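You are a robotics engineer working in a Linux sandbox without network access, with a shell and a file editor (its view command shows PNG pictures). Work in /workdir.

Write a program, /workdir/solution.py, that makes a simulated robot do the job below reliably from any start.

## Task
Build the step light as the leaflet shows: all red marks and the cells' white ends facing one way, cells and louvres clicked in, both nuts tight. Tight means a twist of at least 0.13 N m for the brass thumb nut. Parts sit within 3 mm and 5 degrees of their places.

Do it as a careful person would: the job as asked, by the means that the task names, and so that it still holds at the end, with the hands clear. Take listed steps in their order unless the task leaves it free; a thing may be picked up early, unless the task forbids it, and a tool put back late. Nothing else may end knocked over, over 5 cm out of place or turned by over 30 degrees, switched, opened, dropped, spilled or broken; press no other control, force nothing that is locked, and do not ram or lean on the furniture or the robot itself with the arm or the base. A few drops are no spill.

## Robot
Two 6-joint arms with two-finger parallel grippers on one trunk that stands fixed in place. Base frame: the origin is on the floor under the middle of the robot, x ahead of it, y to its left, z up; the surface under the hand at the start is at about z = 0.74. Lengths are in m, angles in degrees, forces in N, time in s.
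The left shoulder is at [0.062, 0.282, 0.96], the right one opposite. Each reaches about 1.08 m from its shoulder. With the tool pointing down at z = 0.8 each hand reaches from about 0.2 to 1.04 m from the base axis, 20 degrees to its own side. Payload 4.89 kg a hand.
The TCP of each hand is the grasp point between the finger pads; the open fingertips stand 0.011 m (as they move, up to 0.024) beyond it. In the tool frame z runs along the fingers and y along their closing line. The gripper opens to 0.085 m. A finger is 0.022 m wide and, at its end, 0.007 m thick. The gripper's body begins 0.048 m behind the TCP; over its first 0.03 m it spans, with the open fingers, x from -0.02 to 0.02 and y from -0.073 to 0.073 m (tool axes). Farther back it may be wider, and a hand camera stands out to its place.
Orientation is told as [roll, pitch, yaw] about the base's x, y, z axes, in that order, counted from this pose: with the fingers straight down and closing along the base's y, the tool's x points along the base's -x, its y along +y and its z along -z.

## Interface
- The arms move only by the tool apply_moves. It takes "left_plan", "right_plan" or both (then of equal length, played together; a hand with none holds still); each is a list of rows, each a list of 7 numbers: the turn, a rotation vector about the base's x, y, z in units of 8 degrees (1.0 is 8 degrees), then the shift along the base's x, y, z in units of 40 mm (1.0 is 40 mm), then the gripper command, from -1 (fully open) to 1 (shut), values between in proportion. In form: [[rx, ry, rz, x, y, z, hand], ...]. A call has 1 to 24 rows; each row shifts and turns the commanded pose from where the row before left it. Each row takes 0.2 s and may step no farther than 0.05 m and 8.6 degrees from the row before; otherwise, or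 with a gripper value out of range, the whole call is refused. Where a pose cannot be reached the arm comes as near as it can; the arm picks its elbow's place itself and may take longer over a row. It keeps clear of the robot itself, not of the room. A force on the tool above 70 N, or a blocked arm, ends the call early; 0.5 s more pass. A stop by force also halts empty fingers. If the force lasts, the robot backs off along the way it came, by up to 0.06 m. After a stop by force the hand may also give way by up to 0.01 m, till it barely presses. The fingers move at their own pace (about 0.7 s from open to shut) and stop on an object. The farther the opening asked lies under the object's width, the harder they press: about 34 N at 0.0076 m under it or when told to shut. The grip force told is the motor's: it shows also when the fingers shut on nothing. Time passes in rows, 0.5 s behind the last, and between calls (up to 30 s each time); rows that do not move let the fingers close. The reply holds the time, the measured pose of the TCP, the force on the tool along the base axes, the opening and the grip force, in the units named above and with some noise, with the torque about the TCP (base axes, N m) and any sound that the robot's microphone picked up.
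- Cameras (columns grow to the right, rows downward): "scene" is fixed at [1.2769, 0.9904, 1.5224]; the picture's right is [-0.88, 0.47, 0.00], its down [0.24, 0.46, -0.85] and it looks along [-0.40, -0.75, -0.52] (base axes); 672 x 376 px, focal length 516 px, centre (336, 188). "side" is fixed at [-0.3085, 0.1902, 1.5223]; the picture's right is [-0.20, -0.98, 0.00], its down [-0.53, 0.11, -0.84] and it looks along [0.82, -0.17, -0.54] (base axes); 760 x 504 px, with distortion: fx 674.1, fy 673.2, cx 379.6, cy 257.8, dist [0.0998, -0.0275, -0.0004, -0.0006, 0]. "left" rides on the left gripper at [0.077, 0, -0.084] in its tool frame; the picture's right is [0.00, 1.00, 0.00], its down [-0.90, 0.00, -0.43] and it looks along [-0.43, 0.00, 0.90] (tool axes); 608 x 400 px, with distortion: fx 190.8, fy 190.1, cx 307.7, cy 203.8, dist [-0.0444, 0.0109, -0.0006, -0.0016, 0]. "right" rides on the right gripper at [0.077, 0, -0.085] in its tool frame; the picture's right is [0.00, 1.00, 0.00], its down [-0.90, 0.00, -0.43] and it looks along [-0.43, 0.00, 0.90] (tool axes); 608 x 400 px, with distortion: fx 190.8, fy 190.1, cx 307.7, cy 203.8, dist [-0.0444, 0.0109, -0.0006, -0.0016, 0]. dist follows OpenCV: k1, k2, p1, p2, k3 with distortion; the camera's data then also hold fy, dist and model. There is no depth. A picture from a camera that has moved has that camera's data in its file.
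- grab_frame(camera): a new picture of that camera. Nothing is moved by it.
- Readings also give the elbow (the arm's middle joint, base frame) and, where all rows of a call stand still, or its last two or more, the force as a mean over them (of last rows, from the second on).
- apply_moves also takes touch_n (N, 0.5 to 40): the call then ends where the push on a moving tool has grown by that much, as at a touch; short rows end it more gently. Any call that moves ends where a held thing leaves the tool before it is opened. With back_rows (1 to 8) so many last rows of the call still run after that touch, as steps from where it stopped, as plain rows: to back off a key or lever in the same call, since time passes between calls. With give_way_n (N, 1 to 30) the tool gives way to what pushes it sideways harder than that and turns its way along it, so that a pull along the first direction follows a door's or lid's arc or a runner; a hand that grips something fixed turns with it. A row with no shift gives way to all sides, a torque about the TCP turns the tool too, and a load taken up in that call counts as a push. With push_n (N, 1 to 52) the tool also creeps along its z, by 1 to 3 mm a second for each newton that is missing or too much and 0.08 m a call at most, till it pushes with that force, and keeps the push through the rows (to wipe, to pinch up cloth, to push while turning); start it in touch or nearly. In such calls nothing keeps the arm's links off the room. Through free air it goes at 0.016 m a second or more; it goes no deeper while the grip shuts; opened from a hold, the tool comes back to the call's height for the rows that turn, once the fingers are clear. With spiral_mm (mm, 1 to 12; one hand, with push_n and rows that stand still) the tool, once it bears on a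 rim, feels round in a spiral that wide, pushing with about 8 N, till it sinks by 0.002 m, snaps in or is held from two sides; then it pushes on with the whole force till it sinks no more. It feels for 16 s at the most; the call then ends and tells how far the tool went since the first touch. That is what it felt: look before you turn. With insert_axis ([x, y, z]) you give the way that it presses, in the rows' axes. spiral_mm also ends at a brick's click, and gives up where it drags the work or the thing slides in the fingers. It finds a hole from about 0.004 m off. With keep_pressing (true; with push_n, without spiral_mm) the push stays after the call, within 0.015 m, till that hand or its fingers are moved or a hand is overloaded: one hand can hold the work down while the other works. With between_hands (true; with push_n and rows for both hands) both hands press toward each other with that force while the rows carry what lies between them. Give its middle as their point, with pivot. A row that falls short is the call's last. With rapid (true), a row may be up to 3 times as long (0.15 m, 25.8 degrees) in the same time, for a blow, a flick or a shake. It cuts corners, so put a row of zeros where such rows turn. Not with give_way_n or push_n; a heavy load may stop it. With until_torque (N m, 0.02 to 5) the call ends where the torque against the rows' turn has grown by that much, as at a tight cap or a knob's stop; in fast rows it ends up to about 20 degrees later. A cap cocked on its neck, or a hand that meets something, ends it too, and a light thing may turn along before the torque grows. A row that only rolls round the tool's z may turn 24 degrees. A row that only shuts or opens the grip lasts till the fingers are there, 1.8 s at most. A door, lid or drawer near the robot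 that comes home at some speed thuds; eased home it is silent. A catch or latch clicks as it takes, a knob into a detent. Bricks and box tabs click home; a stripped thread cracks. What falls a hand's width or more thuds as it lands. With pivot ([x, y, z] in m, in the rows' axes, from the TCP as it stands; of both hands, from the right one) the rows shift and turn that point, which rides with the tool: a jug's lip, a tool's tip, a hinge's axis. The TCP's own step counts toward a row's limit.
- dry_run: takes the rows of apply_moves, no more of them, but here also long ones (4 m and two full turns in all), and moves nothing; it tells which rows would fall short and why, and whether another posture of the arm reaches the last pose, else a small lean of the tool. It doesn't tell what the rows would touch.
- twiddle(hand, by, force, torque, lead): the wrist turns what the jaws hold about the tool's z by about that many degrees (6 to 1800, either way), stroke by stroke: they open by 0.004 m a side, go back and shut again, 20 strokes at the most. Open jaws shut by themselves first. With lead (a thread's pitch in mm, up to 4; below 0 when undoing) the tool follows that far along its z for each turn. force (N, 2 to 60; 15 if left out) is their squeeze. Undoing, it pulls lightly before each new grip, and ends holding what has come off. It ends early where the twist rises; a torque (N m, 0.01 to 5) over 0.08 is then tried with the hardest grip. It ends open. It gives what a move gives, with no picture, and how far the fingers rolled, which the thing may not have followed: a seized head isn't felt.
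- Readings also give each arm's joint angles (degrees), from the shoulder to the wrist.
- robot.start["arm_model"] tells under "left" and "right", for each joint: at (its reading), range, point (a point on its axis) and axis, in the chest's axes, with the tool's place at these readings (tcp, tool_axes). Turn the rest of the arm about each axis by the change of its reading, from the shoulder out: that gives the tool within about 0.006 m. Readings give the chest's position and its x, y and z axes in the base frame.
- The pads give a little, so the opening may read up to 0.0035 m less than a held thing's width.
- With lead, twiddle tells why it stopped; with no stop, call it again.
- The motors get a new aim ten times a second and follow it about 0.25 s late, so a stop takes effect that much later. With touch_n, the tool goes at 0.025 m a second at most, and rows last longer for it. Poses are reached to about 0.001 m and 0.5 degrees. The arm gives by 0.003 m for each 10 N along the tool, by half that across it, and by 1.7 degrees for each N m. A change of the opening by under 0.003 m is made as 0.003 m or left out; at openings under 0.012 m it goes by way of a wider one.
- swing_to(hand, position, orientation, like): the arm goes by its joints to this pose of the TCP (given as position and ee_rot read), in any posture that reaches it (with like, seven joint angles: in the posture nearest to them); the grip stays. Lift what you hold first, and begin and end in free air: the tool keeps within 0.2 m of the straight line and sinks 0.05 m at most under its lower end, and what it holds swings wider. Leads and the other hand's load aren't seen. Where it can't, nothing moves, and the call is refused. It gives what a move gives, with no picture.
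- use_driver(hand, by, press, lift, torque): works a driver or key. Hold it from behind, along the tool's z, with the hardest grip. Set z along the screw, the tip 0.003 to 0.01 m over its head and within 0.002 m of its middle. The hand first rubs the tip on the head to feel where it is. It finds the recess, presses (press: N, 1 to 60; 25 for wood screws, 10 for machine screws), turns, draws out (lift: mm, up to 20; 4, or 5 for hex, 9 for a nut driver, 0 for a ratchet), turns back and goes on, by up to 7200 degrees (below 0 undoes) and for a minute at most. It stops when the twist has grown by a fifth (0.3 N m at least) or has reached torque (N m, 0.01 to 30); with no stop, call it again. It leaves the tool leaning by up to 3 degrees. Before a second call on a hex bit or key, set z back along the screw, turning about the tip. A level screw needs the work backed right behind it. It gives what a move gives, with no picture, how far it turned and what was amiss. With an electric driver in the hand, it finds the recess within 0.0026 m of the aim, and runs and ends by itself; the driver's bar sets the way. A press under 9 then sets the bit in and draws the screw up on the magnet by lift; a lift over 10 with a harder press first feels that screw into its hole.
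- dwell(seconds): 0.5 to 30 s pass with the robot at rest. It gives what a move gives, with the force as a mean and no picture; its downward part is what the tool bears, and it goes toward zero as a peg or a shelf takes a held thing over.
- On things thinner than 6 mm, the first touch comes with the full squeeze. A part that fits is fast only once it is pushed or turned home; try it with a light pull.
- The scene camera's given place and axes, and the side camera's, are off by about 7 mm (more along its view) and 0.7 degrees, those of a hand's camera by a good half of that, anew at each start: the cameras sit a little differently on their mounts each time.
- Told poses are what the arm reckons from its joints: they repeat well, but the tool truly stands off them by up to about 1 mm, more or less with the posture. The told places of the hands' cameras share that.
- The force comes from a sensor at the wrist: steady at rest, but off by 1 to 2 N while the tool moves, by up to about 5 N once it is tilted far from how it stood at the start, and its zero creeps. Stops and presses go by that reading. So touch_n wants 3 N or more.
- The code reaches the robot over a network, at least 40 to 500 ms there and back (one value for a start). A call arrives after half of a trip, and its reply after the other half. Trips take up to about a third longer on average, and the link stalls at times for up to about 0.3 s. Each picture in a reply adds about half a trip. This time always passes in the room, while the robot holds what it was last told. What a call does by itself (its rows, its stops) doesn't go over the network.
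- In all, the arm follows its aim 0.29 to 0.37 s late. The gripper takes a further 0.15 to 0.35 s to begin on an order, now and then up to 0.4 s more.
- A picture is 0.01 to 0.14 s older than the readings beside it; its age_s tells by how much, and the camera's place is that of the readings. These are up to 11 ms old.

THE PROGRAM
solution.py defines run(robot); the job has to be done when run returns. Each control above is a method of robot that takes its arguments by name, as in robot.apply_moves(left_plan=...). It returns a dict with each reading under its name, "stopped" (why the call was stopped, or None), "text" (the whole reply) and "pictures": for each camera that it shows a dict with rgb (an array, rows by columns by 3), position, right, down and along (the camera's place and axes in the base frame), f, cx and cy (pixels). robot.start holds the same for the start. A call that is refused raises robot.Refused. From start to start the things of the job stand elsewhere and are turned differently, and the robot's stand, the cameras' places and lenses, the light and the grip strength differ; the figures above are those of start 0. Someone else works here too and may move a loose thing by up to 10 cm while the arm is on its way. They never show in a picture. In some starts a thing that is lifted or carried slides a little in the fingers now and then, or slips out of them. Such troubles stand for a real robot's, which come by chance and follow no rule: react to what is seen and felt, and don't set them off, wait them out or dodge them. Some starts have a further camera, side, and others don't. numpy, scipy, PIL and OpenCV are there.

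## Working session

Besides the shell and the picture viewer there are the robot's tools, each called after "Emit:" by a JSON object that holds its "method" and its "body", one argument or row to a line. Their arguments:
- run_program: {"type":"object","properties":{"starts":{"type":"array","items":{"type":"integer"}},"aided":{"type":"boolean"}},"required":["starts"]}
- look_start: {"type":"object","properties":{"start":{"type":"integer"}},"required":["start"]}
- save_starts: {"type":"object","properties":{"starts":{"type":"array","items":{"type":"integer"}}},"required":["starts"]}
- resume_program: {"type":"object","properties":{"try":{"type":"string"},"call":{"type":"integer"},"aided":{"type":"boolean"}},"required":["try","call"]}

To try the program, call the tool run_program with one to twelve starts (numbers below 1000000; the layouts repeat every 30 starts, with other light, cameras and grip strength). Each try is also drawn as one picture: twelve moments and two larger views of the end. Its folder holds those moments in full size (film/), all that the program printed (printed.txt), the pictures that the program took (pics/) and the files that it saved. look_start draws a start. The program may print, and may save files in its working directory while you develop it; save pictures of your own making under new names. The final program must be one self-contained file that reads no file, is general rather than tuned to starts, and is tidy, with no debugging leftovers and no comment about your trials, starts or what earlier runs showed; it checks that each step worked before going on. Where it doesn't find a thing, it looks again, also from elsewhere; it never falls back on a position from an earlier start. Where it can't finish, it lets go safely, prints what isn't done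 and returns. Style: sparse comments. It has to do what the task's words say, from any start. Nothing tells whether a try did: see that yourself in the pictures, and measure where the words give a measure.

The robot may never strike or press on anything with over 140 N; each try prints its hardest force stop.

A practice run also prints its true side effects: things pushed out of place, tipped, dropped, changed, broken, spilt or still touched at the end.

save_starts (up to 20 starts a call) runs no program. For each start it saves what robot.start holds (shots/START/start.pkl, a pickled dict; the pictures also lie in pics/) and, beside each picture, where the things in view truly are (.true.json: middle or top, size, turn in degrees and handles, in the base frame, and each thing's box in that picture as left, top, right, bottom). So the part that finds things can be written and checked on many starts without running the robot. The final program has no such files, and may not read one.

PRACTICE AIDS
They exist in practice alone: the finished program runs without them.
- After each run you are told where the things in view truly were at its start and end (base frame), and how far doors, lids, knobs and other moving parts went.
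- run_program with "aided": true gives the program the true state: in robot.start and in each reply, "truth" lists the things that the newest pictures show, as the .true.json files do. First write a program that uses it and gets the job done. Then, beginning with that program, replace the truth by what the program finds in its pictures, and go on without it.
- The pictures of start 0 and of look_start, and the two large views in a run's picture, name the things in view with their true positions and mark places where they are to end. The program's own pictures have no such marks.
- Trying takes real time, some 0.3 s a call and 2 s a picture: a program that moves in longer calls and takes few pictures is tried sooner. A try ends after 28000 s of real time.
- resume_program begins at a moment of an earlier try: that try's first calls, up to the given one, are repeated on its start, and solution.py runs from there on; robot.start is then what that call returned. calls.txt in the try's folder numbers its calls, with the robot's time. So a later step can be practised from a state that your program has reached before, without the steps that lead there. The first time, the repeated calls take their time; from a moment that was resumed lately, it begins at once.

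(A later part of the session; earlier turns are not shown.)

```bash
cd /workdir && cat src/10_base.py src/20_arm.py src/30_shot.py
```

```text
"""Builds the step light: cells, board, reflector, lens, cover, louvres and nuts.

Lengths are in mm and angles in degrees; poses are 4 x 4 matrices in the base frame.
A hand's frame has its origin at the TCP, z up along the fingers and the camera towards -x.
A part's frame has its origin in the middle of its underside and x towards its red mark.
"""
import functools
import itertools
import re

import cv2
import numpy as np
from scipy.spatial.transform import Rotation

TABLE = 740.0
HEADROOM = 72.0
WIDE_OPEN = 85.3
NUT_TORQUE = 0.18
FLIP = np.diag([-1.0, 1.0, -1.0])


class Trouble(Exception):
    """A step did not work."""


def pose(x=0.0, y=0.0, z=0.0, yaw=0.0, pitch=0.0, roll=0.0):
    T = np.eye(4)
    T[:3, :3] = Rotation.from_euler("xyz", [roll, pitch, yaw], degrees=True).as_matrix()
    T[:3, 3] = x, y, z
    return T


def twist(v):
    """The pose of a shift v[:3] and a rotation vector v[3:]."""
    T = np.tile(np.eye(4), v.shape[:-1] + (1, 1))
    T[..., :3, :3] = Rotation.from_rotvec(v[..., 3:], degrees=True).as_matrix()
    T[..., :3, 3] = v[..., :3]
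    return T


def untwist(T):
    return np.r_[T[:3, 3], Rotation.from_matrix(T[:3, :3]).as_rotvec(degrees=True)]


def frame(axes, origin):
    u, _, v = np.linalg.svd(np.array(axes, float).T)
    T = np.eye(4)
    T[:3, :3], T[:3, 3] = u @ v, origin
    return T


def inv(T):
    return np.linalg.inv(T)


def apply(T, points):
    return np.asarray(points, float) @ T[:3, :3].T + T[:3, 3]


def shifted(T, x=0.0, y=0.0, z=0.0):
    T = T.copy()
    T[:3, 3] += x, y, z
    return T


def wrap(angle):
    return (angle + 180.0) % 360.0 - 180.0


def lean_and_yaw(T):
    """Splits an orientation into a level rotation vector and the yaw that precedes it."""
    axis = np.cross([0.0, 0.0, 1.0], T[:3, 2])
    size = np.linalg.norm(axis)
    lean = axis / max(size, 1e-12) * np.degrees(np.arctan2(size, T[2, 2]))
    R = Rotation.from_rotvec(-lean, degrees=True).as_matrix() @ T[:3, :3]
    return lean, np.degrees(np.arctan2(R[1, 0], R[0, 0]))


def yaw_of(T):
    return lean_and_yaw(T)[1]


def tilt_of(T):
    return np.linalg.norm(lean_and_yaw(T)[0])


def levelled(T, z):
    return pose(*T[:2, 3], z, yaw_of(T))


def apart(A, B):
    return np.linalg.norm(A[:2, 3] - B[:2, 3])


def box(x0, x1, y0, y1, z0, z1):
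    return np.array([sorted((x0, x1)), sorted((y0, y1)), sorted((z0, z1))], float).T


def fingertip(opening):
    """How far the fingertips stand beyond the TCP."""
    return np.interp(opening, [0, 17, 34, 51, 60, 68, 77, 85.3], [24, 24.3, 23.1, 20.8, 18.9, 16.7, 13.9, 10.8])


def gripper_boxes(opening):
    tip, half = -fingertip(opening), opening / 2
    boxes = [box(-22, 22, -73, 73, 48, 78)]
    for s in (-1, 1):
        boxes += [box(-11, 11, s * half, s * (half + 7.5), tip, tip + 14),
                  box(-11, 11, s * half, s * (half + 14), tip + 14, tip + 38),
                  box(-20, 20, s * min(half, 12 + half / 2), s * (half + 28), tip + 38, 50)]
    return boxes


def circle(radius, z, count=8):
    angles = np.arange(count) * 2 * np.pi / count
    return np.c_[radius * np.cos(angles), radius * np.sin(angles), np.full(count, z)]


BOWL = np.vstack([circle(65, -15), circle(35, -55)])


def corners(b):
    return np.array(list(itertools.product(*b.T)))


def lattice(b, spacing):
    sides = [np.linspace(low, high, 1 + int(np.ceil((high - low) / spacing))) for low, high in b.T]
    return np.array(list(itertools.product(*sides)))


@functools.lru_cache(maxsize=None)
def hull(opening):
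    """Points that fill the gripper, its camera and the wrist."""
    behind = [box(-98, -20, -20, 20, 66, 110), box(-42, 42, -42, 42, 78, 200)]
    return np.vstack([lattice(b, 12) for b in gripper_boxes(opening)] + [lattice(b, 20) for b in behind])


class Hand:
    """One arm: its reach, its moves and its camera."""

    SHOULDER_Z, UPPER_ARM, FOREARM, OFFSET, WRIST, TOOL = 960.0, 425.0, 392.0, 134.0, 100.0, 242.0
    STRETCH, ROLL_LIMIT = 812.0, 171.0

    def __init__(self, robot, name):
        self.robot, self.name = robot, name
        self.side = 1 if name == "left" else -1
        start = robot.start
        model = start["arm_model"][name]
        chest = frame(start["chest axes"], 1000 * np.array(start["chest position"]))
        self.shoulder = np.r_[apply(chest, 1000 * np.array(model["point"][0]))[:2], self.SHOULDER_Z]
        self.home = pose(340, 470 * self.side, 1100)
        self.clicks = 0
        self.note(start)
        self.aim = chest @ frame(FLIP @ model["tool_axes"], np.zeros(3))
        self.aim[:3, 3] = self.at[:3, 3]
        self.mount = inv(self.aim) @ camera_pose(start["pictures"][name])
        self.lens_fix = np.eye(4)
        self.calibrated = False
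        self.asked = WIDE_OPEN
        self.load = self.grip = None

    def note(self, reply):
        roll, pitch, yaw = reply[self.name + "_ee_rot"]
        self.at = pose(*1000 * np.array(reply[self.name + "_position"]), yaw, pitch, roll)
        self.opening = 1000 * reply[self.name + "_gripper_width"]
        self.clicks += bool(re.search("heard:.*(snap|click)", reply["text"]))
        return reply

    def inward(self, T):
        """The level direction from a pose to the shoulder."""
        way = (self.shoulder - T[:3, 3]) * [1, 1, 0]
        return way / np.linalg.norm(way)

    def wrist_joints(self, T):
        """The arm's heading, the way from the wrist's first joint to its second, and the forearm's end."""
        wrist = T[:3, 3] + self.TOOL * T[:3, 2] - self.shoulder
        radius = max(np.hypot(*wrist[:2]), self.OFFSET)
        heading = np.arctan2(wrist[1], wrist[0]) + self.side * np.arcsin(self.OFFSET / radius)
        normal = np.array([-np.sin(heading), np.cos(heading), 0.0])
        outward = np.cross(normal, T[:3, 2])
        outward /= np.linalg.norm(outward)
        first = wrist - self.WRIST * outward
        return heading, outward, first - normal * (first @ normal)

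    def posture(self, T):
        """For a pose: how far the arm is stretched, the wrist's roll, and the arm's heading."""
        heading, outward, end = self.wrist_joints(T)
        roll = np.arctan2(-outward @ T[:3, 1], outward @ T[:3, 0])
        return np.linalg.norm(end), np.degrees(roll), np.degrees(heading)

    def reaches(self, T, spare=0.0):
        stretch, roll, _ = self.posture(T)
        return 170 < stretch < self.STRETCH - spare and abs(roll) < self.ROLL_LIMIT - spare

    def body(self, T, opening):
        """Points of the hand and round the wrist and forearm, for a pose within reach."""
        heading, outward, end = self.wrist_joints(T)
        stretch = np.linalg.norm(end)
        bend = np.arccos(min(1, (self.UPPER_ARM ** 2 + stretch ** 2 - self.FOREARM ** 2) / (2 * self.UPPER_ARM * stretch)))
        rise = np.arcsin(end[2] / stretch) + bend
        elbow = self.UPPER_ARM * np.array([np.cos(rise) * np.cos(heading), np.cos(rise) * np.sin(heading), np.sin(rise)])
        wrist = T[:3, 3] + self.TOOL * T[:3, 2]
        middles = np.vstack([wrist, wrist - self.WRIST * outward, self.shoulder + np.linspace(end, elbow, 5)])
        return np.vstack([apply(T, hull(round(opening))), (middles[:, None] + BOWL).reshape(-1, 3)])

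    def line(self, start, goal, step=36.0, turn=7.5):
        """Poses along a straight line; the yaw goes the way that the wrist allows."""
        ends = []
        for T in (start, goal):
            lean, yaw = lean_and_yaw(T)
            _, roll, heading = self.posture(T)
            ends.append(np.r_[T[:3, 3], lean @ pose(yaw=yaw)[:3, :3], heading + roll + wrap(yaw - heading - roll)])
        change = ends[1] - ends[0]
        angle = np.hypot(np.linalg.norm(change[3:6]), change[6])
        rows = int(np.ceil(max(np.linalg.norm(change[:3]) / step, angle / turn, 1e-6)))
        pace = np.ones(1) if rows == 1 else np.r_[0.5, np.ones(rows - 1), 0.5]
        between = ends[0] + np.outer(np.cumsum(pace) / pace.sum(), change)
        return [pose(*v[:3], yaw=v[6]) @ twist(np.r_[0, 0, 0, v[3:6]]) for v in between]

    def follow(self, poses, **options):
        """Plays the poses as rows; returns why it was stopped, if it was."""
        grip = float(np.clip(1 - 2 * self.asked / WIDE_OPEN, -1, 1))
        for first in range(0, len(poses), 24):
            chain = [self.aim] + poses[first:first + 24]
            rows = []
            for A, B in zip(chain, chain[1:]):
                turn = Rotation.from_matrix(B[:3, :3] @ A[:3, :3].T).as_rotvec(degrees=True)
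                rows.append([*map(float, turn / 8), *map(float, (B[:3, 3] - A[:3, 3]) / 40), grip])
            reply = self.note(self.robot.apply_moves(**{self.name + "_plan": rows}, **options))
            self.aim = chain[-1]
            if reply["stopped"] or "out of reach" in reply["text"]:
                self.aim = self.at.copy()
                if self.load and "left the tool" in reply["text"]:
                    raise Trouble(f"the {self.load.kind.name} has slipped out of the fingers")
                return reply["stopped"] or "out of reach"
        return None

    def glide(self, poses):
        """Moves through free air and comes to rest."""
        stop = self.follow(poses + poses[-1:] * 2)
        self.aim = self.at.copy()
        if stop:
            raise Trouble(f"the {self.name} hand was stopped: {stop}")

    def feel(self, goal, force, step, first=()):
        """Moves towards the goal until it pushes with the force; returns whether it came to that."""
        start = first[-1] if first else self.aim
        return bool(self.follow([*first, *self.line(start, goal, step, 2.0)], touch_n=force))

    def ease(self):
        """Takes the push off."""
        self.follow([self.at.copy()] * 2)

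    def set_fingers(self, opening):
        self.asked = opening
        self.follow([self.aim] * 2)

    def holding(self):
        return -5 < self.opening - self.grip.width < 2.5

    def raised(self, T):
        """The pose, lifted until hand and load pass over the parts on the table."""
        low = apply(T, np.vstack([hull(round(min(self.opening, self.asked))), self.load_points()]))[:, 2].min()
        return shifted(T, z=max(0, TABLE + HEADROOM - low))

    def load_points(self):
        return apply(self.load.in_hand, lattice(self.load.kind.boxes[0], 25)) if self.load else np.zeros((0, 3))

    def drawn_in(self, T, limit=160):
        """The pose, drawn towards the shoulder until it is within reach."""
        for by in range(0, limit, 5):
            U = shifted(T, *by * self.inward(T))
            if self.reaches(U, 3):
                return U
        return None

    def trim(self, goal):
        """Lines the hand's axis up with the goal. Steps come in whole mm, so the rest is made on a slant."""
        rise = 14
        for _ in range(3):
            miss = untwist(inv(self.at) @ goal)
            if np.hypot(*miss[:2]) < 0.25 and abs(miss[3:]).max() < 0.33:
                return
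            turned = self.at @ twist(np.r_[0, 0, 0, np.round(2 * miss[3:]) / 2])
            x, y = (inv(turned) @ goal)[:2, 3]
            lean = twist(np.r_[0, 0, 0, np.round(2 * np.degrees([y - round(y), round(x) - x]) / rise) / 2, 0])
            above = turned @ pose(round(x), round(y), rise)
            below = above @ lean @ pose(z=-rise)
            self.aim = self.at.copy()
            self.glide(self.line(self.aim, turned) + [above, above @ lean, below, below @ inv(lean)])

    def twiddle(self, **options):
        reply = self.note(self.robot.twiddle(hand=self.name, **options))
        self.aim, self.asked = self.at.copy(), self.opening
        return reply

    def look(self):
        return Shot(self.robot.grab_frame(camera=self.name)["pictures"][self.name], self)


PLAN_FOCAL, PLAN_HALF = 190.0, 380


def camera_pose(picture):
    return frame([picture["right"], picture["down"], picture["along"]], 1000 * np.array(picture["position"]))


def blocked(eye, points, solids, slack=1.0):
    """Which of the points lie behind one of the solids, each a pose and its boxes."""
    hidden = np.zeros(len(points), bool)
    for T, boxes in solids:
        back = inv(T)
        start = apply(back, eye)
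        rays = (apply(back, points) - start).astype(np.float32)
        stop = 1 - slack / np.linalg.norm(rays, axis=1)
        slope = 1 / np.where(rays == 0, np.float32(1e-9), rays).T
        for low, high in boxes:
            a = (low - start).astype(np.float32)[:, None] * slope
            b = (high - start).astype(np.float32)[:, None] * slope
            enter, leave = np.minimum(a, b).max(0), np.maximum(a, b).min(0)
            hidden |= (enter < leave) & (enter < stop) & (leave > 0)
    return hidden


def grown(boxes, by):
    return [b + np.outer([-1, 1], by) for b in boxes]


class Shot:
    """A picture of a hand's camera, with its colours taken relative to the table's wood."""

    def __init__(self, picture, hand):
        self.hand, self.opening = hand, hand.opening
        self.tool = camera_pose(picture) @ inv(hand.mount)
        self.tool[:3, 3] = hand.at[:3, 3]
        self.focal = np.array([picture["f"], picture.get("fy", picture["f"])])
        self.centre = np.array([picture["cx"], picture["cy"]]) - 0.5
        self.dist = picture.get("dist", np.zeros(5))
        rgb = picture["rgb"].astype(np.float32)
        logs = np.log(cv2.GaussianBlur(rgb, (0, 0), 0.7) + 5)
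        tone = np.dstack([logs[..., 0] - logs[..., 1], logs[..., 2] - logs[..., 1], logs.mean(2)])
        warmth = tone[..., 0] - tone[..., 1]
        wood = (warmth > 0.35) & (tone[..., 0] > 0.03) & (tone[..., 2] > 3.7)
        usual = np.median(tone[wood], axis=0) if wood.sum() > 500 else np.float32([0.2, -0.33, 4.7])
        local = usual
        for blur in (16, 7):
            wood = (abs(tone - local) < [0.05, 0.09, 0.7]).all(2) & (abs(tone - usual) < [0.07, 0.13, 1.0]).all(2)
            sums = np.dstack([tone * wood[..., None], wood]).astype(np.float32)
            sums = cv2.resize(sums, None, fx=0.25, fy=0.25, interpolation=cv2.INTER_AREA)
            sums = cv2.resize(cv2.GaussianBlur(sums, (0, 0), blur), tone.shape[1::-1])
            local = (sums[..., :3] + 0.03 * local) / (sums[..., 3:] + 0.03)
        self.tone = (tone - local).astype(np.float32)
        gain = np.exp([0.2 - usual[0], 0.0, -0.33 - usual[1]]) * 120 / np.exp(usual[2])
        self.rgb = rgb * gain.astype(np.float32)
        self.carried = [(self.tool @ hand.load.in_hand, hand.load.kind)] if hand.load else []
        self.plan_view = None

    @property
    def camera(self):
        return self.tool @ self.hand.mount @ self.hand.lens_fix

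    def project(self, points, camera=None):
        q = apply(inv(self.camera if camera is None else camera), points)
        x, y = np.clip(q[:, :2].T / np.maximum(q[:, 2], 1e-3), -2.5, 2.5)
        k1, k2, p1, p2, k3 = self.dist
        r2 = x * x + y * y
        bulge = 1 + r2 * (k1 + r2 * (k2 + r2 * k3))
        u = x * bulge + 2 * p1 * x * y + p2 * (r2 + 2 * x * x)
        v = y * bulge + p1 * (r2 + 2 * y * y) + 2 * p2 * x * y
        return np.c_[u, v] * self.focal + self.centre

    def sees(self, points, solids=(), margin=2.0):
        pixels = self.project(points)
        rows, columns = self.rgb.shape[:2]
        inside = (pixels > 4).all(1) & (pixels < [columns - 5, rows - 50]).all(1)
        own = (self.tool, grown(gripper_boxes(self.opening), margin))
        inside[inside] = ~blocked(self.camera[:3, 3], points[inside], [own, *solids])
        return inside

    def materials(self):
        """The picture redrawn as from straight above: a map for each material, and one of what is seen."""
        if self.plan_view is None:
            hidden = np.zeros(self.rgb.shape[:2], np.uint8)
            for T, boxes in [(self.tool, gripper_boxes(self.opening))] + [(U, kind.boxes) for U, kind in self.carried]:
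                for b in grown(boxes, 3):
                    cv2.fillConvexPoly(hidden, cv2.convexHull(self.project(apply(T, corners(b))).astype(np.int32)), 1)
            hidden[[0, 1, -2, -1]] = hidden[:, [0, 1, -2, -1]] = hidden[-55:] = 1
            lens = np.array([[self.focal[0], 0, self.centre[0]], [0, self.focal[1], self.centre[1]], [0, 0, 1]])
            upright = np.array([[PLAN_FOCAL, 0, PLAN_HALF], [0, PLAN_FOCAL, PLAN_HALF], [0, 0, 1.0]])
            turn = np.diag([1.0, -1.0, -1.0]) @ self.camera[:3, :3]
            size = (2 * PLAN_HALF + 1,) * 2
            pixels = np.dstack(cv2.initUndistortRectifyMap(lens, np.array(self.dist), turn, upright, size, cv2.CV_32F))
            pixels = np.nan_to_num(pixels).clip(-9, 9999)
            seen = 1 - sample(hidden, pixels, cv2.INTER_NEAREST).astype(np.float32)
            seen[[0, -1]] = seen[:, [0, -1]] = 0
            self.plan_view = {name: m * seen for name, m in materials_of(sample(self.tone, pixels)).items()}
            self.plan_view["seen"] = seen
        return self.plan_view

    def plan_index(self, x, y, z):
        eye = self.camera[:3, 3]
        scale = np.float32(PLAN_FOCAL / np.maximum(eye[2] - z, 20))
        column = ((x - np.float32(eye[0])) * scale + (PLAN_HALF + 0.5)).astype(np.int32).clip(0, 2 * PLAN_HALF)
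        row = ((np.float32(eye[1]) - y) * scale + (PLAN_HALF + 0.5)).astype(np.int32).clip(0, 2 * PLAN_HALF)
        return row * (2 * PLAN_HALF + 1) + column


def ramp(value, zero, one):
    return np.clip((value - zero) / (one - zero), 0, 1)


def materials_of(tone):
    red, blue, light = np.moveaxis(tone, -1, 0)
    wood = ramp(abs(red), 0.13, 0.06) * ramp(abs(blue), 0.2, 0.1)
    grey = ramp(abs(red + 0.18), 0.2, 0.1) * ramp(abs(blue - 0.29), 0.22, 0.11)
    found = dict(wood=wood * ramp(light, -1.1, -0.7), grey=grey,
                 white=grey * ramp(light, -0.25, 0.1),
                 paper=ramp(abs(red + 0.15), 0.14, 0.08) * ramp(blue, 0.08, 0.16) * ramp(light, -0.6, -0.25),
                 black=ramp(light, 0.1, -0.35) * ramp(blue, 0.03, 0.17) * ramp(red, -0.5, -0.35),
                 green=ramp(red, -0.22, -0.38) * ramp(blue, 0.32, 0.2),
                 blue=ramp(red, -0.22, -0.36) * ramp(blue, 0.3, 0.42),
                 red=ramp(red, 0.03, 0.25) * ramp(blue, -0.05, 0.08),
                 brass=ramp(blue, -0.15, -0.35) * ramp(abs(red - 0.05), 0.3, 0.2))
    return {name: m.astype(np.float32) for name, m in found.items()}


def sample(image, pixels, how=cv2.INTER_LINEAR):
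    pixels = pixels.astype(np.float32)
    return cv2.remap(image, pixels[..., 0], pixels[..., 1], how, borderMode=cv2.BORDER_REPLICATE)
```

```bash
cd /workdir && cat src/40_parts.py src/50_see.py
```

```text
# Colour mixes that rise across an edge, going out of the named material.
OUT_OF_GREY, OUT_OF_GREEN, OUT_OF_RED = (1, 0, -1), (1, -1, 0), (-1, 1, 0)
OUT_OF_BLACK, OUT_OF_BRASS, INTO_HOLE = (0.4, 0.4, 0.4), (-0.8, 0, 1.4), (-0.5, -0.5, -0.5)


def edge(a, b, outward, mix, spacing=3.0):
    """Samples along an edge; each row holds a point, the tangent, the way out and the colour mix."""
    a, b = np.array(a, float), np.array(b, float)
    length = np.linalg.norm(b - a)
    count = max(2, int(length / spacing))
    points = a + np.outer(np.linspace(0.8 / length, 1 - 0.8 / length, count), b - a)
    return np.c_[points, np.tile(np.r_[(b - a) / length, outward, mix], (count, 1))]


def polygon(corners, z, mix, spacing=3.0):
    """The edges of a level polygon; going round it anticlockwise, the way out is to the right."""
    pairs = zip(corners, corners[1:] + corners[:1])
    return np.vstack([edge((*a, z), (*b, z), (b[1] - a[1], a[0] - b[0], 0), mix, spacing) for a, b in pairs])


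def oblong(x, y):
    return [(-x, -y), (x, -y), (x, y), (-x, y)]


def hole(x, y, z, radius, mix=INTO_HOLE, count=12):
    c, s = np.cos(np.arange(count) * 2 * np.pi / count), np.sin(np.arange(count) * 2 * np.pi / count)
    zero = 0 * c
    return np.c_[x + radius * c, y + radius * s, z + zero, -s, c, zero, -c, -s, zero, np.tile(mix, (count, 1))]


def box_outline(b, eye, mix, spacing=3.0):
    """The edges of a box that lie on its silhouette."""
    rows = []
    for i, j, k in ((0, 1, 2), (1, 2, 0), (2, 0, 1)):
        for sj, sk in itertools.product((0, 1), repeat=2):
            facing = [(eye[axis] - b[s, axis]) * (2 * s - 1) > 0 for axis, s in ((j, sj), (k, sk))]
            if facing[0] != facing[1]:
                ends, outward = np.zeros((2, 3)), np.zeros(3)
                ends[:, i], ends[:, j], ends[:, k] = b[:, i], b[sj, j], b[sk, k]
                outward[[j, k]] = 2 * sj - 1, 2 * sk - 1
                rows.append(edge(*ends, outward, mix, spacing))
    return np.vstack(rows)


def drum_outline(start, end, radius, eye, mix, spacing=2.0, ends=("cap", "cap")):
    """The silhouette of a cylinder; each end is a cap, a seam on its surface or None."""
    start, end = np.array(start, float), np.array(end, float)
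    axis = (end - start) / np.linalg.norm(end - start)
    towards = eye - start - axis * ((eye - start) @ axis)
    distance = max(np.linalg.norm(towards), 1e-6)
    towards, rows = towards / distance, [np.zeros((0, 12))]
    across = np.cross(axis, towards)
    limit = np.arccos(min(1, radius / distance))
    if distance > radius:
        for s in (-1, 1):
            out = np.cos(limit) * towards + s * np.sin(limit) * across
            rows.append(edge(start + radius * out, end + radius * out, out, mix, spacing))
    for centre, way, style in ((start, -axis, ends[0]), (end, axis, ends[1])):
        for angle in np.arange(-np.pi, np.pi, spacing / radius):
            out = np.cos(angle) * towards + np.sin(angle) * across
            if style == "seam" and abs(angle) < limit - 0.3:
                rows.append(np.r_[centre + radius * out, np.cross(axis, out), way, mix])
            elif style == "cap" and (abs(angle) < limit) != ((eye - centre) @ way > 0):
                rows.append(np.r_[centre + radius * out, np.cross(axis, out), out + way, mix])
    return np.vstack(rows)


def housing_edges(eye):
    rows = box_outline(box(-112, 112, -29, 29, 0, 18), eye, OUT_OF_GREY)
    return rows[(rows[:, 0] < 91) | ((rows[:, 0] > 111.5) & (abs(rows[:, 1]) < 25))]


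def cover_edges(eye):
    s = np.sign(eye[0])
    return np.vstack([polygon(oblong(111.6, 28.6), 30, OUT_OF_GREY), hole(100.9 * s, 0, 30, 3.7, OUT_OF_GREY),
                      edge((70 * s, -14, 30), (70 * s, 14, 30), (-s, 0, 0), OUT_OF_GREY),
                      polygon([(74, -10.3), (86.8, 0), (74, 10.3)], 30, OUT_OF_RED)])


def plate_edges(thickness, mix):
    return lambda eye: box_outline(box(-93, 93, -18, 18, 0, thickness), eye, mix)


def cell_edges(eye):
    return np.vstack([drum_outline((-25, 0, 7), (10.5, 0, 7), 7, eye, OUT_OF_GREEN, 1.5, ("cap", "seam")),
                      drum_outline((10.5, 0, 7), (23.3, 0, 7), 7, eye, OUT_OF_GREY, 1.5, (None, "cap"))])


def louvre_edges(eye):
    rows = box_outline(box(-10, 10, -27, 27, 0, 10.5), eye, OUT_OF_BLACK, 1.5)
    rows = rows[(abs(rows[:, 1]) > 17) | ((rows[:, 0] < -9) & (rows[:, 2] > 10))]
    return np.vstack([rows, hole(0, -21.5, 10.5, 2.6), hole(0, 21.5, 10.5, 2.6)])


def nut_edges(eye):
    return np.vstack([drum_outline((0, 0, 0), (0, 0, 12), 10.8, eye, OUT_OF_BRASS, 1.5), hole(0, 0, 12, 3.2)])


def spots(xs, ys, z):
    return np.array([(x, y, z) for x in xs for y in ys], float)


def fence(x, y, z, along=7, across=2):
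    """Spots round an oblong."""
    return np.vstack([spots(np.linspace(-x + 6, x - 6, along), (-y, y), z),
                      spots((-x, x), np.linspace(-y / 2, y / 2, across), z)])


class Grip:
    """How a part is held: its width there, the fingertips' height over its underside, and how much higher will do."""

    def __init__(self, width, tips, leeway, shifts=(0,), lean=0, yaws=(0, 180)):
        self.width, self.tips, self.leeway, self.shifts, self.lean, self.yaws = width, tips, leeway, shifts, lean, yaws


class Kind:
    """A kind of thing. Its looks are groups of spots with the material that they show (or with "-", don't).

    Its hints are rings of spots with the least share of a material; they tell where to search.
    It is put into the assembly with the first of its grips.
    """

    def __init__(self, name, size, looks=(), edges=None, grips=(), boxes=None, hints=None, period=360, lies_at=0.0, rolls=False):
        self.name, self.size, self.looks, self.edges, self.grips = name, np.array(size, float), looks, edges, grips
        self.period, self.lies_at, self.rolls, self.long = period, lies_at, rolls, size[0] > 100
        self.boxes = boxes or [box(-size[0] / 2, size[0] / 2, -size[1] / 2, size[1] / 2, 0, size[2])]
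        self.hints = hints or [(name, circle(min(size[:2]) / 2.5, points[0, 2]), 0.34) for name, points in looks[:1]]

    def turns(self, T):
        """The poses in which the part looks the same."""
        return [T @ pose(yaw=yaw) for yaw in range(0, 360, self.period or 30)]


def plate(name, thickness, material, mix, tips, leeway):
    looks = [(material, np.vstack([fence(88, 14, thickness, 9), spots((-72, -36, 0, 36, 72), (0,), thickness)])),
             ("-" + material, spots(np.linspace(-80, 80, 7), (-25, 25), thickness / 2)),
             ("-" + material, spots((-100, 100), (-10, 0, 10), thickness / 2)),
             (material, spots((-80, 80), (-10, 0, 10), thickness))]
    grips = [Grip(36, tips, leeway, shifts=(0, -20, 20, -36, 36), lean=20), Grip(36, tips, leeway, shifts=(-58, 58))]
    return Kind(name, (186, 36, thickness), looks, plate_edges(thickness, mix), grips, period=180, lies_at=10.0)


CLEARING = ("wood", circle(70, 0, 16), 0.27)
HOUSING = Kind("housing", (224, 58, 18),
               [("-wood", fence(108, 25, 14, 11)), ("wood", spots(np.linspace(-100, 100, 9), (-38, 38), 9)),
                ("wood", spots((-122, 122), (-20, -10, 10, 20), 9)), ("grey", spots(np.linspace(-100, 80, 7), (-25, 25), 14)),
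                ("red", np.vstack([spots((100,), (-20, -13, 13, 20), 4), spots((98, 106), (-27.5, 27.5), 18)]))],
               housing_edges, [Grip(58, 4, 5, shifts=(0, -20, 20))],
               boxes=[box(-112, 112, -29, 29, 0, 18), box(-92, 92, -10, 10, 0, 23)]
               + [box(s * x0, s * x1, -r, r, 0, z) for s in (-1, 1) for x0, x1, r, z in ((84, 107, 5.5, 44), (98, 104, 3, 58))],
               hints=[("-wood", circle(23, 14), 0.34), CLEARING])
COVER = Kind("cover", (224, 58, 30),
             [("grey", np.vstack([fence(107, 23, 30, 11), spots((-90, -80, 93), (-12, 12), 30)])),
              ("-grey", np.vstack([spots(np.linspace(-100, 100, 7), (-35, 35), 30), spots((-118, 118), (-15, 15), 30)])),
              ("-grey", spots((-36, 0, 36), (-9, 0, 9), 27)), ("red", spots((77, 80), (-2.5, 2.5), 30))],
             cover_edges, [Grip(58, 14, 7, shifts=(0, -15, 15, -30, 30), lean=15)],
             hints=[("grey", circle(23, 30), 0.34), CLEARING])
BOARD = plate("board", 2.0, "green", OUT_OF_GREEN, -3.5, 5.2)
REFLECTOR = plate("reflector", 10.0, "white", OUT_OF_GREY, 1.0, 5)
LENS = plate("lens", 6.0, "blue", OUT_OF_GREY, 1.0, 2.5)
CELL = Kind("cell", (50, 14, 14),
            [("green", spots(np.linspace(-21, 8, 5), (-3.5, 0, 3.5), 9)), ("grey", spots((15, 18, 21), (-3, 0, 3), 9)),
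             ("-green", fence(31, 11.5, 7, 6)), ("-grey", spots((15, 21), (-12, 12), 7))],
            cell_edges, [Grip(14, 2.5, 3), Grip(49, 2.5, 4, shifts=(0, -7, 7), yaws=(90, 270))], lies_at=6.0, rolls=True)
LOUVRE = Kind("louvre", (20, 54, 10.5),
              [("black", np.vstack([spots((-6, -1), (-22, -11, 0, 11, 22), 9), spots((6,), (-22, 22), 9)])),
               ("wood", np.vstack([spots((-17, 17), (-22, -8, 8, 22), 5), spots((-5, 5), (-34, 34), 5)])),
               ("red", spots((7.5,), (-11, -4, 4, 11), 4))],
              louvre_edges, [Grip(54, 2.0, 4), Grip(20, 1.5, 5, shifts=(-21, 21), yaws=(90, 270))])
NUT = Kind("nut", (22, 22, 12), [("brass", circle(7, 10)), ("-brass", circle(16.5, 6, 10)), ("wood", circle(21, 6, 10))],
           nut_edges, [Grip(22, 2.5, 4)], period=0)
CELL_REST, PLATE_REST = Kind("cell rest", (70, 120, 4)), Kind("plate rest", (130, 195, 3))

# The leaflet's frame lies in the middle of its foot, with y towards where it leans.
LEAFLET_RUN, LEAFLET_TOP = 193.0, 265.0
SLOPE = np.array([0, LEAFLET_RUN, LEAFLET_TOP]) / LEAFLET_TOP


def on_leaflet(xs, heights):
    return np.array([(x, 0, 0) + z * SLOPE for x in xs for z in heights])


LEAFLET = Kind("leaflet", (420, LEAFLET_RUN, LEAFLET_TOP),
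               [("paper", on_leaflet(np.linspace(-195, 195, 9), (7,))), ("wood", spots(np.linspace(-195, 195, 9), (-12,), 0)),
                ("paper", on_leaflet((-200, 200), (15, 45, 90, 150, 210))), ("-paper", on_leaflet((-224, 224), (8, 25, 45))),
                ("wood", on_leaflet((-224, 224), (4, 15))), ("-wood", on_leaflet((-140, 0, 140), (40, 100, 160, 220)))],
               boxes=[box(-215, 215, z * SLOPE[1] - 3, LEAFLET_RUN + 10, z, z + 15) for z in np.arange(0, LEAFLET_TOP, 15)],
               hints=[("paper", circle(14, 7), 0.15), ("wood", circle(14, 0), 0.2)])


def share(material, points, shots, poses):
    """How many of the spots show the material, from 0 to 1, for each of the poses."""
    x, y, z = np.moveaxis(np.float32(poses[..., :3, :]) @ np.float32(np.c_[points, np.ones(len(points))].T), -2, 0)
    found = seen = 0.0
    for shot in shots:
        index = shot.plan_index(x, y, z)
        found = found + shot.materials()[material.lstrip("-")].ravel()[index].sum(-1)
        seen = seen + shot.materials()["seen"].ravel()[index].sum(-1)
    if material[0] == "-":
        found = seen - found
    doubt = 0.35 * np.maximum(len(points) - seen, 0)
    return (found + 0.3 * doubt) / (seen + doubt)


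def placings(x, y, z, yaws):
    """Level poses for each place (rows) and yaw (columns)."""
    poses = np.tile(np.float32(twist(np.outer(yaws, [0, 0, 0, 0, 0, 1]))), (len(x), 1, 1, 1))
    poses[..., 0, 3], poses[..., 1, 3], poses[..., 2, 3] = x[:, None], y[:, None], z
    return poses


def likeness(kind, shots, poses, clutter=0.0):
    """How well the pictures fit the part in each pose. With clutter, what lies round it counts for less."""
    score = 1.0
    for k, (material, points) in enumerate(kind.looks):
        floor = clutter if k and (material == "wood" or material[0] == "-") else 0.0
        score = score * (floor + (1 - floor) * share(material, points, shots, poses)) ** (0.5 if material == "red" else 1)
    return score ** (3 / len(kind.looks))


def search(kind, shots, centre, radius, z, most=1, least=0.3, clutter=0.0):
    """The likeliest level poses of the kind within the radius, as (likeness, pose), the best first."""
    step = max(2.0, min(kind.size[:2].min() / 6, 12))
    x, y = [g.ravel() + c for g, c in zip(np.meshgrid(*[np.arange(-radius, radius + 1, step)] * 2), centre)]
    keep = np.hypot(x - centre[0], y - centre[1]) <= radius
    for material, points, enough in kind.hints:
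        keep[keep] = share(material, points, shots, placings(x[keep], y[keep], z, [0]))[:, 0] > enough
    x, y = x[keep], y[keep]
    turn = min(12.0, np.degrees(2.5 * step / kind.size[:2].max()))
    yaws = np.arange(0, max(kind.period, 1), turn)
    if not len(x):
        return []
    scores = np.vstack([likeness(kind, shots, placings(x[k:k + 400], y[k:k + 400], z, yaws), clutter) for k in range(0, len(x), 400)])
    best, found = scores.max(1), []
    for _ in range(most + 2):
        i = best.argmax()
        if best[i] < 0.5 * least:
            break
        fx, fy = [g.ravel() + c for g, c in zip(np.meshgrid(*[np.linspace(-step, step, 7)] * 2), (x[i], y[i]))]
        fine_yaws = yaws[scores[i].argmax()] + (np.linspace(-turn, turn, 9) if kind.period else np.zeros(1))
        fine = likeness(kind, shots, placings(fx, fy, z, fine_yaws), clutter)
        weight = np.maximum(fine - 0.93 * fine.max(), 1e-12)
        weight /= weight.sum()
        if fine.max() >= least:
            found.append((fine.max(), pose(weight.sum(1) @ fx, weight.sum(1) @ fy, z, weight.sum(0) @ fine_yaws)))
        best[np.hypot(x - x[i], y - y[i]) < max(kind.size[:2].min(), kind.size[:2].max() / 2)] = 0
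    return sorted(found, key=lambda f: -f[0])[:most]


def settle(kind, shots, T):
    """The likeliest pose near a guess, at any height and slant, as (likeness, pose)."""
    middle, random = pose(z=kind.size[2] / 2), np.random.default_rng(0)
    mean, spread = np.zeros(6), np.diag(np.square([6, 6, 6, 0.01 if kind.rolls else 12, 12, 8]))
    for _ in range(14):
        tries = random.multivariate_normal(mean, spread, 600)
        poses = T @ middle @ twist(tries) @ inv(middle)
        scores = likeness(kind, shots, poses, 0.5) * poses[:, 2, 2] * (poses[:, 2, 3] > TABLE - 2)
        best = tries[scores.argsort()[-70:]]
        mean, spread = best.mean(0), 0.4 * spread + 0.6 * np.cov(best.T)
    return np.sort(scores)[-70], T @ middle @ twist(mean) @ inv(middle)


def search_askew(kind, shots, centre, radius):
    """Where pictures from different sides show the kind, however it has fallen, as (likeness, pose), the best first."""
    rough = [f for z in range(0, 55, 6) for f in search(kind, shots, centre, radius, TABLE + z, 5, 0.15, 0.5)]
    found = []
    for _, T in sorted(rough, key=lambda f: -f[0]):
        if len(found) < 8 and all(apart(T, U) > 16 for _, U in found):
            found.append(settle(kind, shots, T))
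    return sorted(found, key=lambda f: -f[0])


class EdgeView:
    """A part's edges as one picture should show them, and the picture's gradients across them."""

    def __init__(self, kind, T, shot, solids, span):
        self.shot = shot
        rows = kind.edges(apply(inv(T), shot.camera[:3, 3]))
        carried = [(U, grown(load.boxes, 1.5)) for U, load in shot.carried if load is not kind]
        rows = rows[shot.sees(apply(T, rows[:, :3]), [(T, kind.boxes[1:]), *solids, *carried])]
        self.points, self.count = rows[:, :3], len(rows)
        if not self.count:
            return
        self.pixels = shot.project(apply(T, self.points))
        along = shot.project(apply(T, self.points + 0.1 * rows[:, 3:6])) - self.pixels
        along /= np.linalg.norm(along, axis=1, keepdims=True) + 1e-9
        outward = shot.project(apply(T, self.points + 0.01 * rows[:, 6:9])) - self.pixels
        self.normal = along[:, ::-1] * [1, -1]
        self.normal *= np.where((self.normal * outward).sum(1) < 0, -1, 1)[:, None]
        steps = np.arange(-span - 0.75, span + 0.76, 0.25)
        across = self.pixels[:, None] + steps[:, None] * self.normal[:, None]
        colours = sum(sample(shot.rgb, across + k * along[:, None], cv2.INTER_CUBIC) for k in (-1, 0, 1)) / 3
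        profile = np.einsum("nsc,nc->ns", colours, rows[:, 9:12])
        self.rise = cv2.GaussianBlur(profile[:, 6:] - profile[:, :-6], (0, 1), 1.2)
        self.steps = steps[3:-3]

    def offsets(self, T, camera=None):
        """How far each sample would lie from where it was laid, along its normal."""
        return ((self.shot.project(apply(T, self.points), camera) - self.pixels) * self.normal).sum(1)

    def slopes(self, T):
        return np.stack([(self.offsets(T @ twist(0.01 * e)) - self.offsets(T)) / 0.01 for e in np.eye(6)], 1)

    def camera_slopes(self, T):
        return np.stack([(self.offsets(T, self.shot.camera @ twist(0.01 * e)) - self.offsets(T)) / 0.01 for e in np.eye(6)], 1)

    def match(self, width):
        """The offset of the edge found for each sample, and its weight."""
        rise, i = self.rise, np.arange(self.count)
        peak = (rise[:, 1:-1] >= rise[:, :-2]) & (rise[:, 1:-1] > rise[:, 2:])
        k = 1 + (peak * np.maximum(rise, 0)[:, 1:-1] * np.exp(-0.5 * (self.steps[1:-1] / width) ** 2)).argmax(1)
        a, b, c = rise[i, k - 1], rise[i, k], rise[i, k + 1]
        offset = self.steps[k] + 0.25 * np.clip(0.5 * (a - c) / np.minimum(a - 2 * b + c, -1e-6), -1, 1)
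        return offset, ramp(b, 3, 14) * peak[i, k - 1]


class Fit:
    """A part's pose from its edges. Spread is how far the guess may be off in each of the part's six freedoms."""

    def __init__(self, kind, guess, shots, spread, solids=(), sweep=None):
        self.pose, self.support, self.count, self.error = guess, 0.0, 0, np.array(spread, float)
        lay = lambda span: [v for v in (EdgeView(kind, self.pose, s, solids, span) for s in shots) if v.count]
        if sweep is not None:
            self.sweep(lay(16), sweep)
        stiffness, fringe = np.diag(1 / np.r_[spread, 0.15] ** 2), 0.0
        for width in (2.5, 1.8, 1.2, 1.0, 0.8, 0.8):
            self.views = lay(np.ceil(2 * width))
            if not self.views:
                return
            slopes = np.vstack([np.c_[v.slopes(self.pose), np.ones(v.count)] for v in self.views])
            offset, strength = np.hstack([v.match(width) for v in self.views])
            state = np.r_[untwist(inv(guess) @ self.pose), 0.0]
            change = np.r_[np.zeros(6), fringe]
            for _ in range(4):
                miss = offset - slopes @ change
                weight = strength / (1 + (miss / (0.45 * width)) ** 2) / 0.5 ** 2
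                normal = slopes.T @ (slopes * weight[:, None]) + stiffness
                change = np.linalg.solve(normal, slopes.T @ (weight * offset) - stiffness @ state)
            self.pose, fringe = self.pose @ twist(change[:6]), change[6]
        self.count = len(miss)
        self.support = float(np.mean((abs(miss) < 0.8) * np.sqrt(strength)))
        self.error = np.sqrt(np.diag(np.linalg.inv(normal)))[:6]

    def sweep(self, views, ranges):
        """Tries a grid of poses round the guess and keeps the one whose edges rise most."""
        if not views:
            return
        slopes = np.vstack([v.slopes(self.pose) for v in views])
        rise = np.vstack([np.sqrt(ramp(v.rise, 3, 40)) for v in views])
        counts = np.clip(np.ceil(np.array(ranges) * np.percentile(abs(slopes), 90, axis=0)), 0, 10).astype(int)
        grid = np.array(list(itertools.product(*[np.linspace(-r, r, 2 * n + 1) if n else [0] for r, n in zip(ranges, counts)])))
        index = np.rint((grid @ slopes.T - views[0].steps[0]) * 4).astype(int).clip(0, rise.shape[1] - 1)
        self.pose = self.pose @ twist(grid[rise[np.arange(len(rise)), index].sum(1).argmax()])


ON_TABLE = (3.0, 3.0, 0.01, 0.01, 0.01, 4.0)
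CALIBRATION_VIEWS = [pose(20, 0, 100), pose(60, 0, 170), pose(30, 60, 95), pose(10, -50, 95, pitch=-20),
                     pose(0, 70, 100, yaw=90), pose(0, -70, 100, yaw=-90)]


def fit_askew(kind, guess, shots, solids):
    """Fits a part in all its freedoms, and lays it level where it nearly is."""
    spread = (3.0, 3.0, 3.0, 0.01 if kind.rolls else 5.0, 5.0, 4.0)
    fit = Fit(kind, guess, shots, spread, solids, sweep=(2, 2, 3, 0, 0, 2))
    heights = apply(fit.pose, corners(kind.boxes[0])[::2])[:, 2]
    if np.ptp(heights) > 2.0 and heights.mean() > TABLE + 0.8:
        return fit
    z = next((z for z in (TABLE, TABLE + kind.lies_at) if abs(heights.mean() - z) < 1.2), max(TABLE, heights.mean()))
    return Fit(kind, levelled(fit.pose, z), shots, ON_TABLE, solids)


def calibrate(hand, thing, guess, shots, solids):
    """Finds how the hand's camera truly sits, and where a part lies, from pictures of it. Returns whether they agree."""
    kind, T, fringe = thing.kind, guess, 0.0
    stiffness = np.diag(1 / np.array([30, 30, 0.01, 0.01, 0.01, 30, 4, 4, 4, 0.6, 0.6, 0.6, 0.15]) ** 2)
    loose = (4.0, 4.0, 4.0, 0.6, 0.6, 4.0)
    seen = [Fit(kind, T, [shot], loose, solids, sweep=(6, 6, 4, 0, 0, 2)) for shot in shots]
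    targets = [(view, view.offsets(fit.pose)) for fit in seen if fit.support > 0.5 for view in fit.views]
    if len(targets) < 4:
        return False
    for width in (None, None, 1.2, 1.0, 0.8, 0.8):
        if width:
            views = [v for v in (EdgeView(kind, T, shot, solids, 3) for shot in shots) if v.count]
            offset, strength = np.hstack([v.match(width) for v in views])
        else:
            views = [view for view, _ in targets]
            offset = np.hstack([found - view.offsets(T) for view, found in targets])
            strength = np.ones(len(offset))
        slopes = np.vstack([np.c_[v.slopes(T), v.camera_slopes(T), np.ones(v.count)] for v in views])
        state = np.r_[untwist(inv(guess) @ T), untwist(hand.lens_fix), 0.0]
        change = np.r_[np.zeros(12), fringe]
        for _ in range(6):
            miss = offset - slopes @ change
            weight = strength / (1 + (miss / (0.45 * (width or 3))) ** 2) / 0.5 ** 2
            normal = slopes.T @ (slopes * weight[:, None]) + stiffness
            change = np.linalg.solve(normal, slopes.T @ (weight * offset) - stiffness @ state)
        T, hand.lens_fix, fringe = T @ twist(change[:6]), hand.lens_fix @ twist(change[6:12]), change[12]
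    hand.calibrated = np.mean((abs(miss) < 0.8) * np.sqrt(strength)) > 0.6
    if hand.calibrated:
        thing.pose = T
    else:
        hand.lens_fix = np.eye(4)
    return hand.calibrated
```

```bash
cd /workdir && cat src/60_table.py src/70_plan.py
```

```text
class Slot:
    """A part's place in the housing's frame.

    The part may first touch at mouth above its seat; stopped lower than inside, it has found its way in.
    """

    def __init__(self, kind, x, z, mouth, inside, clicks=False):
        self.kind, self.pose, self.mouth, self.inside, self.clicks = kind, pose(x, 0, z), mouth, inside, clicks


SLOTS = ([Slot(CELL, x, 8.0, 16, 17.5, clicks=True) for x in (-57, 0, 57)]
         + [Slot(BOARD, 0, 24.1, 20, 2), Slot(REFLECTOR, 0, 27.3, 17, 2), Slot(LENS, 0, 37.3, 7, 2), Slot(COVER, 0, 18.0, 14, 2)]
         + [Slot(LOUVRE, x, 48.0, 5, 2.8, clicks=True) for x in (-54, -18, 18, 54)]
         + [Slot(NUT, x, 48.0, 10, 7.7) for x in (-101, 101)])


class Thing:
    def __init__(self, kind, T):
        self.kind, self.pose, self.in_hand = kind, T, None
        self.lost = self.shaken = False


class Relief:
    """How high the solids stand, on a grid of 2 mm."""

    def __init__(self, solids, margin):
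        self.height = np.full((1000, 750), TABLE - 1, np.float32)
        blocks = [apply(T, corners(b)) for T, boxes in solids for b in grown(boxes, (margin, margin, 0))]
        for block in sorted(blocks, key=lambda points: points[:, 2].max()):
            cv2.fillConvexPoly(self.height, cv2.convexHull(self.cells(block)), float(block[:, 2].max()))

    @staticmethod
    def cells(points):
        return np.rint(points[:, :2] / 2 + [0, 500]).astype(np.int32).clip(0, [749, 999])

    def depth(self, points):
        """How deep the deepest of the points lies in a solid."""
        column, row = self.cells(points).T
        return (self.height[row, column] - points[:, 2]).max()

    def clear(self, points):
        return self.depth(points) < 0


class Table:
    """What is known of the table: the things on it, and the slots that are filled."""

    def __init__(self):
        self.things, self.filled, self.overview = [], [], []
        self.housing = None

    def add(self, kind, T):
        self.things.append(Thing(kind, T))
        return self.things[-1]

    def all_of(self, kind):
        return [thing for thing in self.things if thing.kind is kind]

    def goal(self, slot):
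        return self.housing.pose @ slot.pose

    def solids(self, *without):
        standing = [thing for thing in self.things if thing not in without and thing.in_hand is None and not thing.lost]
        built = self.filled if self.housing in standing else []
        return [(thing.pose, thing.kind.boxes) for thing in standing] + [(self.goal(slot), slot.kind.boxes) for slot in built]

    def beside(self, thing):
        """The solids that may hide a part from close by."""
        return [(T, boxes) for T, boxes in self.solids(thing, *self.all_of(LEAFLET)) if apart(T, thing.pose) < 230]

    def relief(self, *without, margin=2.5):
        return Relief(self.solids(*without), margin)

    def sightings(self, kind, shots, z, centre=None, radius=380, least=0.3):
        """Where the pictures show the kind, as (likeness, pose), the surest first."""
        leaflets = [(thing.pose, LEAFLET.boxes) for thing in self.all_of(LEAFLET)]
        found = []
        for shot in shots:
            eye = shot.camera[:3, 3]
            middle = (eye + 200 * shot.camera[:3, 2])[:2] if centre is None else centre
            found += [f for f in search(kind, [shot], middle, radius, z, 6, least) if not blocked(eye, f[1][None, :3, 3], leaflets)[0]]
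        found.sort(key=lambda f: -f[0])
        merged = []
        while found:
            score, T = found[0]
            same = [f for f in found if apart(f[1], T) < 22]
            found = [f for f in found if apart(f[1], T) >= 22]
            T[:2, 3] = np.mean([U[:2, 3] for other, U in same if other > score - 0.15], axis=0)
            merged.append((score + 0.2 * sum(f[0] for f in same[1:3]), T))
        return sorted(merged, key=lambda f: -f[0])

    def free_places(self, thing):
        """Poses on the bare table with room round the part, the nearest first."""
        x, y = [g.ravel() for g in np.meshgrid(np.arange(350, 950, 25.0), np.arange(-600, 601, 25.0))]
        yaws = yaw_of(thing.pose) + np.array(sorted(range(-165, 181, 15), key=abs))
        length, width = thing.kind.size[:2] / 2 + 24
        ground = lattice(box(-length, length, -width, width, 0, 0), 18)
        bare = np.hstack([share("wood", ground, self.overview, placings(x, y, TABLE, [yaw])) for yaw in yaws]) > 0.93
        relief = self.relief(thing)
        cost = np.hypot(x - thing.pose[0, 3], y - thing.pose[1, 3])[:, None] + abs(yaws - yaws[0])
        for i, k in sorted(np.argwhere(bare), key=lambda index: cost[tuple(index)]):
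            T = pose(x[i], y[i], TABLE, yaws[k])
            if relief.clear(apply(T, ground)):
                yield T

    def top(self):
        """The part by which the assembly is seen, as a slot."""
        return next((slot for slot in self.filled if slot.kind is COVER), Slot(HOUSING, 0, 0, 0, 0))

    def register(self, shots):
        """Measures where the assembly stands; returns how far off its ends may be, if it was seen where expected."""
        top = self.top()
        others = self.solids(self.housing, *self.all_of(LEAFLET))
        others += [(self.goal(slot), grown(slot.kind.boxes, (2, 2, 0))) for slot in self.filled if slot.pose[2, 3] > top.pose[2, 3] + 20]
        fit = Fit(top.kind, self.goal(top), shots, ON_TABLE, others, sweep=(4, 4, 0, 0, 0, 2))
        if fit.support < 0.5:
            return np.inf
        doubt = np.linalg.norm(fit.error[[0, 1, 5]] * [1, 1, np.radians(100)])
        if doubt < 0.8:
            self.housing.pose = fit.pose @ inv(top.pose)
        return doubt


STEEPEST = 35


class Way:
    """A way to take a part: hand, grip and opening, the part's pose as it is counted, and the hand's pose in its frame."""

    def __init__(self, cost, hand, grip, opening, T, hold):
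        self.cost, self.hand, self.grip, self.opening, self.pose, self.hold = cost, hand, grip, opening, T, hold


@functools.lru_cache(maxsize=None)
def holds(grip, lean):
    """Poses of the hand in the part's frame, each with how awkward it is. A leaning pad grips near its low corner."""
    found = []
    for pitch, shift, yaw in itertools.product(range(-lean, lean + 1, 5), grip.shifts, grip.yaws):
        sine = np.sin(np.radians(pitch))
        tips = grip.tips + (11 - 12 * abs(sine)) * abs(sine)
        hold = pose(yaw=yaw) @ pose(shift, 0, tips, pitch=pitch) @ pose(-12 * sine, 0, fingertip(grip.width))
        found.append((abs(pitch) + abs(shift) / 3, hold))
    return found


def within_reach(hand, G, spare=6):
    return hand.reaches(G, spare) and hand.reaches(shifted(G, z=HEADROOM), spare)


def fits(hand, G, opening, relief, spare=6):
    return within_reach(hand, G, spare) and relief.clear(hand.body(G, opening))


def ways_to_take(hands, grip, poses, lean, relief):
    found = []
    for hand, (cost, hold), U in itertools.product(hands, holds(grip, lean), poses):
        G = U @ hold
        for opening in (grip.width + 16, grip.width + 7) if within_reach(hand, G) else ():
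            lift = max(0, relief.depth(hand.body(G, opening)) + fingertip(grip.width) - fingertip(opening) + 1.2)
            if lift < grip.leeway:
                stretch, roll, _ = hand.posture(G)
                away = apart(hand.aim, hand.home) < 20
                cost += abs(roll) / 40 + max(0, stretch - 770) / 15 + 4 * away + 2 * lift + grip.width + 16 - opening
                found.append(Way(cost, hand, grip, opening, U, hold))
                break
    return found


def best_way(ways, goal, relief):
    """The easiest of the ways by which the part can also be put at the goal."""
    good = [way for way in ways if fits(way.hand, goal @ way.hold, way.grip.width + 10, relief, 12)]
    return min(good, key=lambda way: way.cost + abs(way.hand.posture(goal @ way.hold)[1]) / 40, default=None)


def pressing_pose(hand, start, end, relief):
    """A pose in which the shut fingers' tip touches the start, and from which it can go on to the end."""
    axis = np.cross([0, 0, 1], hand.inward(pose(*start)))
    facing = np.degrees(np.arctan2(*-hand.inward(pose(*start))[1::-1]))
    for lean, turn in itertools.product(range(0, 50, 5), (0, 90, -90, 160, -160, 135, -135)):
        G = twist(np.r_[0, 0, 0, lean * axis]) @ pose(yaw=facing + turn)
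        tip = apply(G, corners(box(-11, 11, -7, 7, -24, -24)))
        lowest = tip[tip[:, 2] < tip[:, 2].min() + 1.5]
        G[:3, 3] = start - np.r_[lowest[:, :2].mean(0), lowest[:, 2].min()]
        if all(fits(hand, shifted(G, *k * (end - start) + [0, 0, 2]), 0, relief, 3) for k in np.linspace(0, 1, 4)):
            return G
    return None


def nudges():
    """Offsets for the tries at a slot: first where it is seen, then also round about."""
    for k in itertools.count():
        yield pose(*pose(yaw=137.5 * k)[:2, 0] * (0.7 if k > 1 and k % 4 else 0))
```

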